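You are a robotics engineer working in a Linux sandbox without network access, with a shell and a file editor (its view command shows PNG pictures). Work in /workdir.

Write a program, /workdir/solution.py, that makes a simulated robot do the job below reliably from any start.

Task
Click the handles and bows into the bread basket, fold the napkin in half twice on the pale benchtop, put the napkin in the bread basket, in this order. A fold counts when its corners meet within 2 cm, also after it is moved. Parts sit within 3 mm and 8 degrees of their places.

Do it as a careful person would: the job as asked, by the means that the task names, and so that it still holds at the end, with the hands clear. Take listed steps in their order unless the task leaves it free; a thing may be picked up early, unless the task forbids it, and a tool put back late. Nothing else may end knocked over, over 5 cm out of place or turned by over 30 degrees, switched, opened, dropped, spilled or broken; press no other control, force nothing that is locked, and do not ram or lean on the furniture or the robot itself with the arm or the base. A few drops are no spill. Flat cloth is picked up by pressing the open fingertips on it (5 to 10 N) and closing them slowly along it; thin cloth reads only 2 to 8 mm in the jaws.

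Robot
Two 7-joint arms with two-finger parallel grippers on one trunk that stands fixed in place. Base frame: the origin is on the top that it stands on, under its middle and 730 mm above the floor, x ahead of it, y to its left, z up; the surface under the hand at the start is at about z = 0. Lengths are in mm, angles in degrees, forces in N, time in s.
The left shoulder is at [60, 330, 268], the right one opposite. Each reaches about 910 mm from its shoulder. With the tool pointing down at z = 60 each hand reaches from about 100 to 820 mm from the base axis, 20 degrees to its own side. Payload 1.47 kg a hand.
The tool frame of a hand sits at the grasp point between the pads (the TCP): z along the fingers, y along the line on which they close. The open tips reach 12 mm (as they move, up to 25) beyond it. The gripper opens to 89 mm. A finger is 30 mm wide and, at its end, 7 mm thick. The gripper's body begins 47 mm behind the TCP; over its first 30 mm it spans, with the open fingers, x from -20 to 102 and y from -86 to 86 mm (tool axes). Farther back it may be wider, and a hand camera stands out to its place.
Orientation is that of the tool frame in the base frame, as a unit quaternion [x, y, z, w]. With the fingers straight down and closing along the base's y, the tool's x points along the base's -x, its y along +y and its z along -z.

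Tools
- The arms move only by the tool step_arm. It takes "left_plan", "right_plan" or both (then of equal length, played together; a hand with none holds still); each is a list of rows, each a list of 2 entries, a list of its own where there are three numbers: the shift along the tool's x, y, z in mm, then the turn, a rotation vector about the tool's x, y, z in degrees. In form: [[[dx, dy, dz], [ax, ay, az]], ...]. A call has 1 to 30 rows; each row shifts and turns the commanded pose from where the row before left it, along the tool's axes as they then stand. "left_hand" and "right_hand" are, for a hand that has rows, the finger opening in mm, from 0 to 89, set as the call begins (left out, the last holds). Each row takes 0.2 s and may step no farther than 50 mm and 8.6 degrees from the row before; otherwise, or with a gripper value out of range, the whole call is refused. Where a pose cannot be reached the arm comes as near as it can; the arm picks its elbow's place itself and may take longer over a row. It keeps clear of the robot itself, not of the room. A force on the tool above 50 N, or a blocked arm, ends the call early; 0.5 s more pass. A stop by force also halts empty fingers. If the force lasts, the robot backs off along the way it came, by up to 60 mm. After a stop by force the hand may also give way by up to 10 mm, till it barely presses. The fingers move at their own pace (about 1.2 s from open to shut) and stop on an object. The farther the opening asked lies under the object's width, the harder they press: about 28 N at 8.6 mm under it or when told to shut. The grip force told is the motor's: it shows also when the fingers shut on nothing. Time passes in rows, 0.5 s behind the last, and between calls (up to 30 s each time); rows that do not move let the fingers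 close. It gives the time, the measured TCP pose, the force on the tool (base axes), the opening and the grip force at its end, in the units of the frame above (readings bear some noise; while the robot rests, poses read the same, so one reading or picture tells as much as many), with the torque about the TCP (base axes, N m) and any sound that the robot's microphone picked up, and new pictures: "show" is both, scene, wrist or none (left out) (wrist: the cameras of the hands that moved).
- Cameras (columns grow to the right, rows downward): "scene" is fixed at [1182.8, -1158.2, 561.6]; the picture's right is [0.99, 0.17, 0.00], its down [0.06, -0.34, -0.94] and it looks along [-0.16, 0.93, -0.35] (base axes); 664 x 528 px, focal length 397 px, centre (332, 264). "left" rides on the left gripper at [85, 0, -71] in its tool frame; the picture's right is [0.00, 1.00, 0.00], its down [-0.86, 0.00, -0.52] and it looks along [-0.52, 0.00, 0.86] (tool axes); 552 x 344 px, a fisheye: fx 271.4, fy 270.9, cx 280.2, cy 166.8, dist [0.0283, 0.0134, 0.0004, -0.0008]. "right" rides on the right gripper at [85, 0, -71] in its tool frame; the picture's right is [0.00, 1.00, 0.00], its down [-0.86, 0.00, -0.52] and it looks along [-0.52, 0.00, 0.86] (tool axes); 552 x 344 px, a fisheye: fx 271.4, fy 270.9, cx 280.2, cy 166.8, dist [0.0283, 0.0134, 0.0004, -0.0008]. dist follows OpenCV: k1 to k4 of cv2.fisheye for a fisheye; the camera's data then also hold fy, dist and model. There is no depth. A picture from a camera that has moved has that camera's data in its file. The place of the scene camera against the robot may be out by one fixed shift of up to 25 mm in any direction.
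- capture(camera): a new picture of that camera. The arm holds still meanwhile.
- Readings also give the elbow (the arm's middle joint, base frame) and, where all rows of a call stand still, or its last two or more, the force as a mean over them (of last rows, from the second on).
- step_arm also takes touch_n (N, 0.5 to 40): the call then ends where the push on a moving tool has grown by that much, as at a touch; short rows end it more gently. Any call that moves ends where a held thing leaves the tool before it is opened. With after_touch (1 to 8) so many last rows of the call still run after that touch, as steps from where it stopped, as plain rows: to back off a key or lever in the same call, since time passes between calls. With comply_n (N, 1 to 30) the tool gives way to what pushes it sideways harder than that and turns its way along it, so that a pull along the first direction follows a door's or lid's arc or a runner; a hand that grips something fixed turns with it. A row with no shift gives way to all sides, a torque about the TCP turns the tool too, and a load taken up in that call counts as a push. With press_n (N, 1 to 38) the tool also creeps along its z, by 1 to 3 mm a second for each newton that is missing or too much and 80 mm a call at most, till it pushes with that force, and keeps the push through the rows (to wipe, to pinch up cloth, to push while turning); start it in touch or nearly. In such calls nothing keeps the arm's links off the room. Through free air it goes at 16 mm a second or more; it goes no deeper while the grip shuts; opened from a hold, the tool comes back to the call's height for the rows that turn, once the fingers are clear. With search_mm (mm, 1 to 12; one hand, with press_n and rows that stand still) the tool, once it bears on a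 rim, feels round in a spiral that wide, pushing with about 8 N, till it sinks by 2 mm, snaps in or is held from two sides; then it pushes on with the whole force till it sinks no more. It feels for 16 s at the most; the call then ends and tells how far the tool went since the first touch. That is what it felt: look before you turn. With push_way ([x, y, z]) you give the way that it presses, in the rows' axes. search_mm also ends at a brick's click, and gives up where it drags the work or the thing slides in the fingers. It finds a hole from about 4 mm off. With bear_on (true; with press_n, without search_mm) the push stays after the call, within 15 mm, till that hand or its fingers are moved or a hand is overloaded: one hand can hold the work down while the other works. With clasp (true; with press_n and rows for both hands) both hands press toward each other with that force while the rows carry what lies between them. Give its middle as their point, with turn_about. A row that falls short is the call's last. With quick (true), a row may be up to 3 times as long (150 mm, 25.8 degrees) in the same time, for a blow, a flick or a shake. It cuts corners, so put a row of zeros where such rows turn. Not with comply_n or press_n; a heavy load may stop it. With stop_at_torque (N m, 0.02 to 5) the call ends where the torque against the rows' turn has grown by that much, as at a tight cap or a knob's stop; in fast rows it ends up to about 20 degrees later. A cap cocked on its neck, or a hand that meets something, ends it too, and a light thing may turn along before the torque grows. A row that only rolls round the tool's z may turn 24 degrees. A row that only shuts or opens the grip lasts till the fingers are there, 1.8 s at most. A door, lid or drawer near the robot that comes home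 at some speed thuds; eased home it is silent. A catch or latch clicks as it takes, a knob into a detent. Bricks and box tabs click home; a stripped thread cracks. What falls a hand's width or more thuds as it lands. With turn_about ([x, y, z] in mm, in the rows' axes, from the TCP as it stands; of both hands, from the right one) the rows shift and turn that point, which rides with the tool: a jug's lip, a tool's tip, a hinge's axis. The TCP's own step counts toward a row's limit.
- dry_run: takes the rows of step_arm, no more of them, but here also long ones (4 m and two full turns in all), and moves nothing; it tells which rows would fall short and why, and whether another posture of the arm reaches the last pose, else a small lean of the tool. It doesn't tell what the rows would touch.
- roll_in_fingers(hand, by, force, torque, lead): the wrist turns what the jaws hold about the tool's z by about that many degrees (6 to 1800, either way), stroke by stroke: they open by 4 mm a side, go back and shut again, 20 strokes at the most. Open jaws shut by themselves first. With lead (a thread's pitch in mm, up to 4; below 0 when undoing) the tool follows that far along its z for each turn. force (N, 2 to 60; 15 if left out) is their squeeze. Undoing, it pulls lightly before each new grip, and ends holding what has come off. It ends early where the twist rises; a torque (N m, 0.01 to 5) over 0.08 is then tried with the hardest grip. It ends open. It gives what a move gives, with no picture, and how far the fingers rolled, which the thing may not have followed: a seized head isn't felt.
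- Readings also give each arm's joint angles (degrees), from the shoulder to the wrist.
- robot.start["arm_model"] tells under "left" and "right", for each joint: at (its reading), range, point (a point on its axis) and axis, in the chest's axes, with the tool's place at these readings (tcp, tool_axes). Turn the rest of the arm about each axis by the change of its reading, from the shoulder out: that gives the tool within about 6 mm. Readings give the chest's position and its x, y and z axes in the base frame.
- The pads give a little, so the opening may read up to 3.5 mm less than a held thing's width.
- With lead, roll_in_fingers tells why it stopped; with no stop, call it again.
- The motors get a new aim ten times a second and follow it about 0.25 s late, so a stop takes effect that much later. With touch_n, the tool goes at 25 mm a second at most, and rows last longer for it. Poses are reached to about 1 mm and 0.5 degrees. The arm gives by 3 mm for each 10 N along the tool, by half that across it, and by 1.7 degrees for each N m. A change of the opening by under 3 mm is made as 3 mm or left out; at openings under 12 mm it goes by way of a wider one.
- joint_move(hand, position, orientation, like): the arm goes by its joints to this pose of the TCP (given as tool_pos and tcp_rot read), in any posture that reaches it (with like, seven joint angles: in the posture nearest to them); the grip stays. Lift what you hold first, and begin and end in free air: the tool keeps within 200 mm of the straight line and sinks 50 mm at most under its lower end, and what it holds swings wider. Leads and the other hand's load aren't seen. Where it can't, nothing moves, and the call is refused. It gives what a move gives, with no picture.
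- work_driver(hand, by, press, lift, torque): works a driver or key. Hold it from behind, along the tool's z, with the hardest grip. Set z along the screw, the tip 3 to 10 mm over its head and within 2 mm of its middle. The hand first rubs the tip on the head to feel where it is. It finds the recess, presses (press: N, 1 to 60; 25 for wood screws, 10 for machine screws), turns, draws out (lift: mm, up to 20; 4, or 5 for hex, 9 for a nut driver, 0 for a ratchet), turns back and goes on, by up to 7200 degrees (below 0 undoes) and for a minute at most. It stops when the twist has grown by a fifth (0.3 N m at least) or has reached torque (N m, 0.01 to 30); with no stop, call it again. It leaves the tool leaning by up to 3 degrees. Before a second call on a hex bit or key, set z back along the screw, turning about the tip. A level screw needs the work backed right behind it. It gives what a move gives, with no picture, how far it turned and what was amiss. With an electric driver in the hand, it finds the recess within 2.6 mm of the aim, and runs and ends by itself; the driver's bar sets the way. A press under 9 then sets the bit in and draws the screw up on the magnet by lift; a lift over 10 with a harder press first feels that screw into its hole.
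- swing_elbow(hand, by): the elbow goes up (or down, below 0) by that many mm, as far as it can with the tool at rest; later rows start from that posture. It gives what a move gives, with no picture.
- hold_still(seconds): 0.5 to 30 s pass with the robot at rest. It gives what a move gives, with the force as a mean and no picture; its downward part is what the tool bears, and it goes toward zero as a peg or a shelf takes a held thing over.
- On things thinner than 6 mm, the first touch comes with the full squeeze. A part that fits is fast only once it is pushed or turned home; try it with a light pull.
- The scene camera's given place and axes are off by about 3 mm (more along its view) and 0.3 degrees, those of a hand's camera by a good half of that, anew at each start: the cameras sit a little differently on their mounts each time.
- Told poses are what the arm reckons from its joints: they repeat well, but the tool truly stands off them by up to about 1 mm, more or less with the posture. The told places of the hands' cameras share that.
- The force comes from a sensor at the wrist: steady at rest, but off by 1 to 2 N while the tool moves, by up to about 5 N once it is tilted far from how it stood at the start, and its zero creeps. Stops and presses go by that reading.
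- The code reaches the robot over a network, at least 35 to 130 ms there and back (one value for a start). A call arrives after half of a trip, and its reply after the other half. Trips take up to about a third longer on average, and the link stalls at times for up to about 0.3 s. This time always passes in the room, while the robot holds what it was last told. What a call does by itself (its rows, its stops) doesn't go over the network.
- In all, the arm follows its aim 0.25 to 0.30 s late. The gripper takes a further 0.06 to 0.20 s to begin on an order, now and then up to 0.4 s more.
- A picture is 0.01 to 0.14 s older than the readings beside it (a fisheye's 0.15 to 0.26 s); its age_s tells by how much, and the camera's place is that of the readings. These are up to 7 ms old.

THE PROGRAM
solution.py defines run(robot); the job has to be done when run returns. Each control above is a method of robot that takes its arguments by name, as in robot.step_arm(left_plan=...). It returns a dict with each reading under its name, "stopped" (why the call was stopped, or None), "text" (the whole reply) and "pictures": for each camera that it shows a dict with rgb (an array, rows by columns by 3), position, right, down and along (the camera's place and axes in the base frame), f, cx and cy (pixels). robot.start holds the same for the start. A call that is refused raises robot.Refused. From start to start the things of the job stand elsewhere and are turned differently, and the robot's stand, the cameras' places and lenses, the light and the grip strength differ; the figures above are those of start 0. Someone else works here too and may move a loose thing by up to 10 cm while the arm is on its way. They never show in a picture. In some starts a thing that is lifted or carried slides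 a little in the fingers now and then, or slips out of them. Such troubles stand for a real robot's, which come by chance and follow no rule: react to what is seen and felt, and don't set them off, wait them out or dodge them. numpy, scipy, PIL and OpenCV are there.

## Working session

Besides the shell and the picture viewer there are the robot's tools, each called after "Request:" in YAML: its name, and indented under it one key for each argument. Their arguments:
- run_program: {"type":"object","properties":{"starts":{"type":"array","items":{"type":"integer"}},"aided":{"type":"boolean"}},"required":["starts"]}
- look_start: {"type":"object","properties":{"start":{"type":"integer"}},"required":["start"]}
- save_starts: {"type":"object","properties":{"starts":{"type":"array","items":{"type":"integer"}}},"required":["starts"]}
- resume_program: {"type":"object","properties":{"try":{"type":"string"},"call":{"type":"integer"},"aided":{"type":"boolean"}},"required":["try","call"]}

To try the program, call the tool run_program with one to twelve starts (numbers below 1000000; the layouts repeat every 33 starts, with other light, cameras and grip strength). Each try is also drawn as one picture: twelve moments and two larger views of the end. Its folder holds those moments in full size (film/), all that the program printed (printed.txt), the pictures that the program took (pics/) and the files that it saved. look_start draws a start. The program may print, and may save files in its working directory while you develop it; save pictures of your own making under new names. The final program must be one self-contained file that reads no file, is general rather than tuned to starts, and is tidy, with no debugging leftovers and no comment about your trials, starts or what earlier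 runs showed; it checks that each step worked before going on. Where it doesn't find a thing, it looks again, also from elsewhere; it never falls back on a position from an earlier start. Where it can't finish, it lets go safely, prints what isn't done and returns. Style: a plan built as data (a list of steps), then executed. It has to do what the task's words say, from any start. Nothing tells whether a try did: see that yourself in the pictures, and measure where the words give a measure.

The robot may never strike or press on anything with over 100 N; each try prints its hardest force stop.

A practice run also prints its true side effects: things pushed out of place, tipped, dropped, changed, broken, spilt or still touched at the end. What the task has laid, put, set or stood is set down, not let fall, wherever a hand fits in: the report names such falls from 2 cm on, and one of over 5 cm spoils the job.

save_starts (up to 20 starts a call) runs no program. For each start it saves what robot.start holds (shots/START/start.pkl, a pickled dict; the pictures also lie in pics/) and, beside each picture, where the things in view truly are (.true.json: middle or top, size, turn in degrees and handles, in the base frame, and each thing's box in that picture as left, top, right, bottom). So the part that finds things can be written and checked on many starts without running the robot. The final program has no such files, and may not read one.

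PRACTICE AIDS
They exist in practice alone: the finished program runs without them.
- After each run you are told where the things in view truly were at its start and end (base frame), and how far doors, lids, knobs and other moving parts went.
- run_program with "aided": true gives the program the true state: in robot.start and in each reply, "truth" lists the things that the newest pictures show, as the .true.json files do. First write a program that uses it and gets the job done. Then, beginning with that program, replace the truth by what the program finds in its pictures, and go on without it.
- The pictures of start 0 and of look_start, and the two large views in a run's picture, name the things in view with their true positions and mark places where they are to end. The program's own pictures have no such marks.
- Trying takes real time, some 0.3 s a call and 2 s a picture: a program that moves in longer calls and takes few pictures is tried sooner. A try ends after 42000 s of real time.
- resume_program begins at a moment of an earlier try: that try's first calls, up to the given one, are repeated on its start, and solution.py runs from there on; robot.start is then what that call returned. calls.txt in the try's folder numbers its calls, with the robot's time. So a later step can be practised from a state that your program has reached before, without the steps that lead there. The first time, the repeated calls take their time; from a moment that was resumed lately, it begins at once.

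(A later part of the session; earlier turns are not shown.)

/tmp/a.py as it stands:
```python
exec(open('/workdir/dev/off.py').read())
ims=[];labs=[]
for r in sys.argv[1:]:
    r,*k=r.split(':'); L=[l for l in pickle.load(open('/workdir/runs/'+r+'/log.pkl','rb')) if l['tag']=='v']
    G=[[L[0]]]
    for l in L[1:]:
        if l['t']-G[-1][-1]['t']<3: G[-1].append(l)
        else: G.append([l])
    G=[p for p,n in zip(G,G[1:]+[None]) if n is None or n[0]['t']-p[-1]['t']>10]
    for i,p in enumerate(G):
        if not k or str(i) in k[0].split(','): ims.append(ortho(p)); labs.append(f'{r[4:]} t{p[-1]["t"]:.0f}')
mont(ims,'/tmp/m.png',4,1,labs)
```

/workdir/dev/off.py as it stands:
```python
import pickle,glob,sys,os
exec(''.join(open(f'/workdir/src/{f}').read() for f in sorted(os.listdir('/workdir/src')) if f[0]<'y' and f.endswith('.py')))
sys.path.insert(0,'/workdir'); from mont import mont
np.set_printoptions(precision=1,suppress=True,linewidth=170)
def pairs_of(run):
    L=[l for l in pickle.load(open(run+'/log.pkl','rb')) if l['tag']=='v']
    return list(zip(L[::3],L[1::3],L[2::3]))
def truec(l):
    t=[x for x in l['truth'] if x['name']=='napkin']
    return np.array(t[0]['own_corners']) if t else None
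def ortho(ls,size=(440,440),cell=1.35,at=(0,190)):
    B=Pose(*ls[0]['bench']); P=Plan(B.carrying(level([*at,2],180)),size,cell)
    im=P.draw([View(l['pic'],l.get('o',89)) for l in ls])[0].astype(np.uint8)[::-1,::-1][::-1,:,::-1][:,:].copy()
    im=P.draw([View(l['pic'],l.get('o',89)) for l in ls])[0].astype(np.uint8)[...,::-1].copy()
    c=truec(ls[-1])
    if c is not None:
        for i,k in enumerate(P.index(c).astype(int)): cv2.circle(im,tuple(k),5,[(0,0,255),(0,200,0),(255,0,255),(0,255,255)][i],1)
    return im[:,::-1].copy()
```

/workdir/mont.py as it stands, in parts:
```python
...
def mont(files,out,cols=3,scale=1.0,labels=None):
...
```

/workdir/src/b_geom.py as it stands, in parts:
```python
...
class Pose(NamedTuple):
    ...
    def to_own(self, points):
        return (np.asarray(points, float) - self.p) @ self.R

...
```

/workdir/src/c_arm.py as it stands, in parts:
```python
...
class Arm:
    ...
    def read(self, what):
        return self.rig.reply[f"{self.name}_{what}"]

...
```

Request:
run_program:
  starts: [2,4,17,20]
  aided: true

```text
start 2: the program ran to its end; ended at 78 s after 45 calls; force stops 0; side effects: none; picture: runs/036_start2/film.png
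truly, at the start (base frame, mm): rope handle middle [731.0, -373.0, 44.0], turned 126.0 degrees; rope handle middle [701.0, -332.0, 44.0], turned 126.0 degrees; twine bow middle [543.0, -222.0, 19.0], turned 71.0 degrees; twine bow middle [664.0, -223.0, 25.0], turned 126.0 degrees; twine bow middle [607.0, -160.0, 11.0], turned -169.0 degrees; napkin middle [341.0, -247.0, 12.0], its own corners [[486.0, -210.0, 1.0], [415.0, -236.0, 1.0], [180.0, -270.0, 1.0], [381.0, -323.0, 1.0]], 30% lying open; pale benchtop top [276.0, -247.0, 0.0], turned 135.0 degrees; bread basket top [187.0, 103.0, 5.0], turned 135.0 degrees; bread basket middle [187.0, 103.0, 23.0], turned 135.0 degrees; handle board middle [666.0, -284.0, 11.0], turned 126.0 degrees
truly, at the end (base frame, mm): rope handle middle [731.0, -373.0, 44.0], turned 126.0 degrees; rope handle middle [701.0, -332.0, 44.0], turned 126.0 degrees; twine bow middle [543.0, -222.0, 19.0], turned 71.0 degrees; twine bow middle [664.0, -223.0, 25.0], turned 126.0 degrees; twine bow middle [607.0, -160.0, 11.0], turned -169.0 degrees; napkin middle [498.0, -58.0, 5.0], its own corners [[625.0, -24.0, 1.0], [509.0, 97.0, -51.0], [535.0, -3.0, 1.0], [453.0, -262.0, 1.0]], 49% lying open; pale benchtop top [276.0, -247.0, 0.0], turned 135.0 degrees; bread basket top [187.0, 103.0, 5.0], turned 135.0 degrees; handle board middle [666.0, -284.0, 11.0], turned 126.0 degrees

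start 4: the program ran to its end; ended at 109 s after 58 calls; force stops 0; side effects: none; picture: runs/036_start4/film.png
truly, at the start (base frame, mm): rope handle middle [410.0, -567.0, 44.0], turned 91.0 degrees; rope handle middle [409.0, -517.0, 44.0], turned 91.0 degrees; twine bow middle [339.0, -362.0, 17.0], turned -45.0 degrees; twine bow middle [473.0, -417.0, 19.0], turned -103.0 degrees; twine bow middle [445.0, -322.0, 19.0], turned -47.0 degrees; napkin middle [241.0, -151.0, 15.0], its own corners [[370.0, -219.0, 1.0], [311.0, -204.0, 1.0], [131.0, -47.0, 1.0], [212.0, -187.0, 7.0]], 24% lying open; pale benchtop top [170.0, -120.0, 0.0], turned 90.0 degrees; bread basket top [355.0, 190.0, 5.0], turned 90.0 degrees; handle board middle [408.0, -457.0, 11.0], turned 91.0 degrees; bread basket middle [355.0, 190.0, 23.0], turned 90.0 degrees
truly, at the end (base frame, mm): rope handle middle [410.0, -567.0, 44.0], turned 91.0 degrees; rope handle middle [409.0, -517.0, 44.0], turned 91.0 degrees; twine bow middle [339.0, -362.0, 17.0], turned -45.0 degrees; twine bow middle [473.0, -417.0, 19.0], turned -103.0 degrees; twine bow middle [445.0, -322.0, 19.0], turned -47.0 degrees; napkin middle [479.0, -148.0, 1.0], its own corners [[322.0, -244.0, 1.0], [581.0, -247.0, 0.0], [592.0, -80.0, -99.0], [491.0, -99.0, 1.0]], 52% lying open; pale benchtop top [170.0, -120.0, 0.0], turned 90.0 degrees; bread basket top [355.0, 190.0, 5.0], turned 90.0 degrees; handle board middle [408.0, -457.0, 11.0], turned 91.0 degrees

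start 17: the program ran to its end; ended at 12 s after 8 calls; force stops 0; side effects: none; picture: runs/036_start17/film.png
truly, at the start (base frame, mm): rope handle middle [399.0, -200.0, 44.0], turned 99.0 degrees; rope handle middle [392.0, -151.0, 44.0], turned 99.0 degrees; twine bow middle [305.0, 10.0, 19.0], turned 176.0 degrees; twine bow middle [409.0, -37.0, 25.0], turned 99.0 degrees; twine bow middle [418.0, 35.0, 19.0], turned 180.0 degrees; napkin middle [253.0, 190.0, 14.0], its own corners [[396.0, 155.0, 1.0], [322.0, 159.0, 1.0], [102.0, 259.0, 1.0], [259.0, 126.0, 1.0]], 31% lying open; pale benchtop top [120.0, 230.0, 0.0], turned 90.0 degrees; bread basket top [305.0, 540.0, 5.0], turned 90.0 degrees; bread basket middle [305.0, 540.0, 23.0], turned 90.0 degrees; handle board middle [382.0, -92.0, 11.0], turned 99.0 degrees
truly, at the end (base frame, mm): rope handle middle [399.0, -200.0, 44.0], turned 99.0 degrees; rope handle middle [392.0, -151.0, 44.0], turned 99.0 degrees; twine bow middle [305.0, 10.0, 19.0], turned 176.0 degrees; twine bow middle [409.0, -37.0, 25.0], turned 99.0 degrees; twine bow middle [418.0, 35.0, 19.0], turned 180.0 degrees; napkin middle [253.0, 190.0, 14.0], its own corners [[396.0, 155.0, 1.0], [322.0, 159.0, 1.0], [102.0, 259.0, 1.0], [259.0, 126.0, 1.0]], 31% lying open; pale benchtop top [120.0, 230.0, 0.0], turned 90.0 degrees; bread basket top [305.0, 540.0, 5.0], turned 90.0 degrees; handle board middle [382.0, -92.0, 11.0], turned 99.0 degrees; dyed twine ball middle [-105.0, 795.0, 31.0], turned -50.0 degrees

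start 20: the program ran to its end; ended at 55 s after 30 calls; force stops 0; side effects: none; picture: runs/036_start20/film.png
truly, at the start (base frame, mm): rope handle middle [370.0, -499.0, 44.0], turned 86.0 degrees; rope handle middle [374.0, -449.0, 44.0], turned 86.0 degrees; twine bow middle [415.0, -258.0, 16.0], turned -160.0 degrees; twine bow middle [417.0, -341.0, 25.0], turned 86.0 degrees; twine bow middle [346.0, -246.0, 10.0], turned -64.0 degrees; napkin middle [241.0, -78.0, 14.0], its own corners [[370.0, -173.0, 1.0], [303.0, -131.0, 1.0], [110.0, 34.0, 1.0], [184.0, -138.0, 1.0]], 29% lying open; pale benchtop top [120.0, -70.0, 0.0], turned 90.0 degrees; bread basket top [305.0, 240.0, 5.0], turned 90.0 degrees; bread basket middle [305.0, 240.0, 23.0], turned 90.0 degrees; handle board middle [378.0, -389.0, 11.0], turned 86.0 degrees
truly, at the end (base frame, mm): rope handle middle [370.0, -499.0, 44.0], turned 86.0 degrees; rope handle middle [374.0, -449.0, 44.0], turned 86.0 degrees; twine bow middle [415.0, -258.0, 16.0], turned -160.0 degrees; twine bow middle [417.0, -341.0, 25.0], turned 86.0 degrees; twine bow middle [346.0, -246.0, 10.0], turned -64.0 degrees; napkin middle [392.0, -62.0, 8.0], its own corners [[428.0, -32.0, 1.0], [501.0, -107.0, 1.0], [518.0, -36.0, 1.0], [241.0, 70.0, 1.0]], 44% lying open; pale benchtop top [120.0, -70.0, 0.0], turned 90.0 degrees; bread basket top [305.0, 240.0, 5.0], turned 90.0 degrees
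```

```bash
cd /workdir; for s in 2 4 17 20; do echo "== $s"; cut -c1-200 runs/036_start$s/log.txt; done; python3 /tmp/a.py 036_start2:0,1 036_start4 036_start20 036_start17
```

```text
== 2
  NAP t20 [[-122, 225, 1], [-91, 294, 1], [52, 484, 1], [-128, 379, 1]] d [76, 312, 154, 237, 93, 208] area 0.31 rect [126. 296.]
   seen [('c2:3', 0.987), ('c3:3', 0.983), ('c0:2', 0.962), ('c0:79', 0.92)]
   strains [inf, 3.1, inf, inf]
   take [('r', 'c3:28', [-100.0, 379.0])] [2.2]
  NAP t78 [[-89, -4, 1], [78, -8, -51], [-11, 44, 1], [-136, 285, 1]] d [176, 92, 294, 116, 367, 272] area 0.55 rect [215. 327.]
   seen [('c3:14', 0.93), ('c1:33', 0.903)]
EXC IndexError('list index out of range') [('run', 1138)]
== 4
  NAP t11 [[-99, 200, 1], [-84, 259, 1], [73, 439, 1], [-67, 358, 7]] d [61, 294, 161, 239, 101, 162] area 0.25 rect [ 97. 284.]
   seen [('c2:4', 0.98), ('c0:3', 0.956), ('c2:113', 0.952)]
   strains [4.9, inf, inf, 2.3]
   take [('l', 'c2:33', [42.0, 427.0])] [2.0]
  NAP t60 [[-167, 35, 5], [49, 6, 1], [147, 269, 5], [11, 33, 1]] d [218, 392, 178, 281, 47, 272] area 0.54 rect [206. 354.]
   seen [('c0:3', 0.972)]
   strains [4.3, 3.8, inf, inf]
   take [('r', 'c0:27', [-140.0, 35.0])] [1.5]
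  NAP t108 [[-124, 248, 1], [-127, -11, 0], [40, -22, -99], [21, 79, 1]] d [259, 331, 223, 194, 173, 143] area 0.58 rect [241. 297.]
   seen [('c3:96', 0.93)]
EXC IndexError('list index out of range') [('run', 1138)]
== 17
  NAP t12 [[-75, 124, 1], [-71, 198, 1], [29, 418, 1], [-104, 261, 1]] d [74, 312, 140, 242, 71, 206] area 0.32 rect [124. 297.]
   seen [('c2:4', 0.984), ('c0:3', 0.968), ('c3:4', 0.945)]
   strains [inf, inf, inf, inf]
EXC Setback("the right hand can't reach [248. 153. 150.]") [('run', 1152), ('travel', 372), ('swing_to', 353)]
== 20
  NAP t12 [[-103, 150, 1], [-61, 217, 1], [104, 410, 1], [-68, 336, 1]] d [79, 332, 189, 254, 119, 187] area 0.30 rect [117. 312.]
   seen [('c3:2', 0.983), ('c0:2', 0.971)]
   strains [4.8, 5.1, inf, 1.8]
   take [('l', 'c3:28', [-41.0, 344.0])] [1.9]
  NAP t55 [[38, 92, 1], [-37, 19, 1], [34, 2, 1], [140, 279, 1]] d [105, 90, 213, 73, 315, 297] area 0.49 rect [168. 364.]
   seen []
EXC IndexError('list index out of range') [('run', 1138)]
```

View /tmp/m.png

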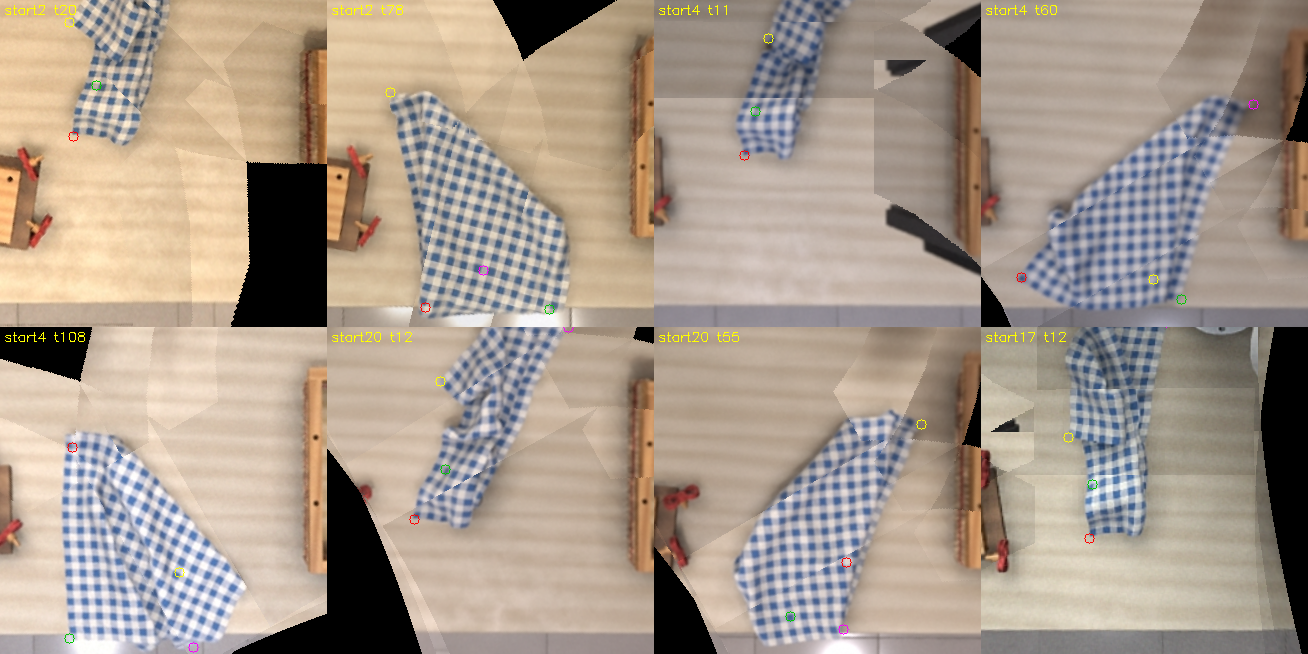

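```bash
cd /workdir && grep -n "" runs/035_start20/calls.txt | sed -n 62,92p | cut -c1-120; grep '!!' runs/035_start20/log.txt; ls runs/035_start20/film; python3 - <<'EOF'
exec(open('/workdir/dev/off.py').read())
L=[l for l in pickle.load(open('/workdir/runs/035_start20/log.pkl','rb')) if 120<l['t']<195]
for l in L:
    c=truec(l); B=Pose(*l['bench']); print(l['t'],l['o'],B.to_own(l['pic']['position']).round(),None if c is None else B.to_own(c).round().tolist())
mont([np.ascontiguousarray(l['pic']['rgb'][...,::-1]) for l in L[:6]],'/tmp/m.png',3,0.8,[str(l['t']) for l in L[:6]])
EOF
```

```text
62:62 139.2 s step_arm
63:63 140.8 s step_arm
64:64 143.3 s joint_move
65:65 144.8 s step_arm
66:66 146.2 s joint_move
67:67 147.2 s step_arm
68:68 147.4 s capture
69:69 149.0 s step_arm
70:70 149.1 s capture
71:71 156.1 s step_arm
72:72 158.7 s step_arm
73:73 160.4 s step_arm
74:74 162.1 s step_arm
75:75 163.8 s joint_move
76:76 166.4 s joint_move
77:77 168.1 s joint_move
78:78 169.2 s step_arm
79:79 169.3 s capture
80:80 170.9 s step_arm
81:81 171.0 s capture
82:82 172.7 s step_arm
83:83 172.8 s capture
84:84 176.0 s joint_move
85:85 177.1 s step_arm
86:86 177.2 s capture
87:87 179.7 s step_arm
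88:88 180.8 s step_arm
89:89 180.9 s capture
90:90 182.6 s step_arm
91:91 182.7 s capture
92:92 185.5 s joint_move
   !! step_arm 137.5 stopped in row 1 (right hand): the force on the tool passed its limit at 50 N (the readings are from after the stop); the commanded pose is now the me
   !! joint_move 163.8 stopped (left hand): the force on the tool passed its limit at 70 N (the readings are from after the stop) (hand on the other arm); the commanded pose
00_0s.png
01_32s.png
02_70s.png
03_95s.png
04_128s.png
05_166s.png
06_221s.png
07_280s.png
08_349s.png
09_433s.png
10_586s.png
11_708s.png
131.6 1.9 [ 57. 146. 170.] [[-157.0, 53.0, 1.0], [-153.0, 152.0, 61.0], [159.0, 142.0, 64.0], [146.0, 44.0, 1.0]]
131.6 1.9 [-54. 127. 167.] [[-157.0, 53.0, 1.0], [-153.0, 152.0, 61.0], [159.0, 142.0, 64.0], [146.0, 44.0, 1.0]]
147.2 0.0 [ -4.  66. 328.] [[-792.0, 245.0, -13.0], [-806.0, 262.0, 245.0], [-841.0, 295.0, -12.0], [-812.0, 207.0, -138.0]]
149.0 0.0 [ -4. 186. 330.] [[-790.0, 246.0, -13.0], [-806.0, 262.0, 245.0], [-842.0, 286.0, -14.0], [-811.0, 194.0, -136.0]]
169.2 0.0 [ -1.  42. 429.] [[-150.0, 207.0, 1.0], [55.0, 144.0, 1.0], [-178.0, 277.0, 3.0], [-316.0, 282.0, 1.0]]
170.9 0.0 [  0. 150. 430.] [[-150.0, 207.0, 1.0], [55.0, 144.0, 1.0], [-178.0, 277.0, 3.0], [-316.0, 282.0, 1.0]]
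172.7 0.0 [ -0. 261. 430.] [[-150.0, 207.0, 1.0], [55.0, 144.0, 1.0], [-178.0, 277.0, 3.0], [-316.0, 282.0, 1.0]]
177.1 0.0 [-94. 108. 469.] [[-150.0, 207.0, 1.0], [55.0, 144.0, 1.0], [-178.0, 277.0, 3.0], [-316.0, 282.0, 1.0]]
180.8 0.0 [-94. 218. 469.] [[-150.0, 207.0, 1.0], [55.0, 144.0, 1.0], [-178.0, 277.0, 3.0], [-316.0, 282.0, 1.0]]
182.6 0.0 [-94. 330. 469.] [[-150.0, 207.0, 1.0], [55.0, 144.0, 1.0], [-178.0, 277.0, 3.0], [-316.0, 282.0, 1.0]]
188.5 0.0 [-80. 131. 519.] [[-150.0, 207.0, 1.0], [55.0, 144.0, 1.0], [-178.0, 277.0, 3.0], [-316.0, 282.0, 1.0]]
190.3 0.0 [-135.  226.  520.] [[-150.0, 207.0, 1.0], [55.0, 144.0, 1.0], [-178.0, 277.0, 3.0], [-316.0, 282.0, 1.0]]
192.1 0.0 [-189.  321.  519.] [[-150.0, 207.0, 1.0], [55.0, 144.0, 1.0], [-178.0, 277.0, 3.0], [-316.0, 282.0, 1.0]]
```

View /tmp/m.png

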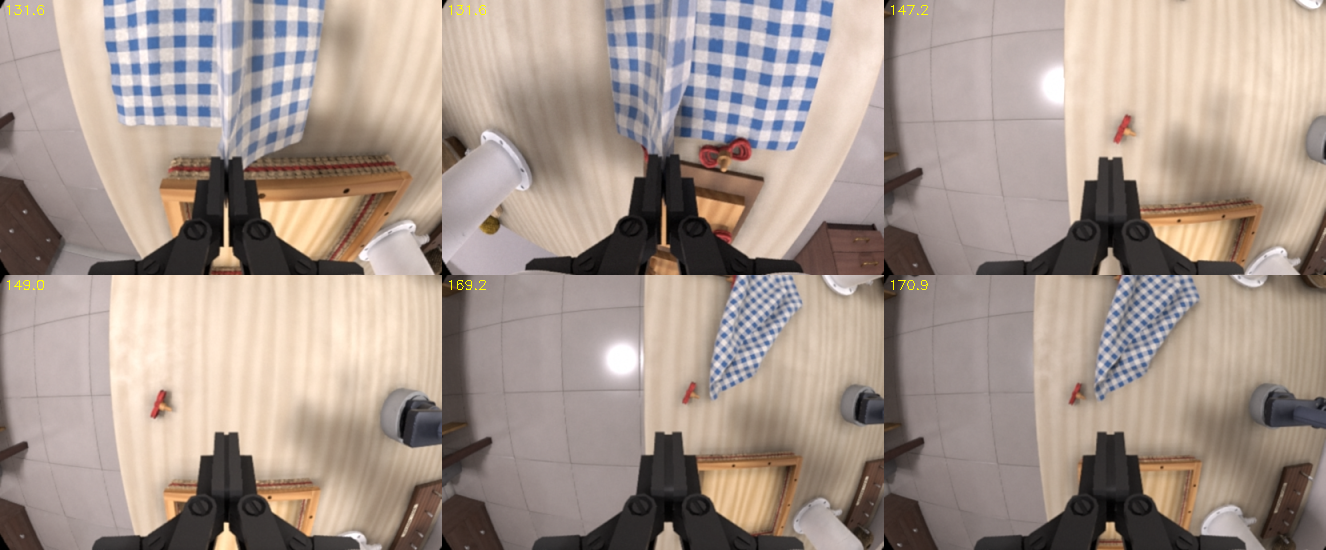

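```bash
cd /workdir && cat > /tmp/b.py <<'EOF'
exec(open('/workdir/dev/off.py').read())
ims=[];labs=[]
for a in sys.argv[1:]:
    r,t=a.split(':'); t=float(t)
    L=[l for l in pickle.load(open('/workdir/runs/'+r+'/log.pkl','rb')) if l['tag']=='v' and t-3<l['t']<t+1]
    ims.append(ortho(L,(400,260),0.65,(0,120))); labs.append(a[4:])
mont(ims,'/tmp/m.png',2,1,labs)
EOF
python3 /tmp/b.py 035_start4:481 035_start4:911 035_start17:510 035_start4:516
```

```text
(no output)
```

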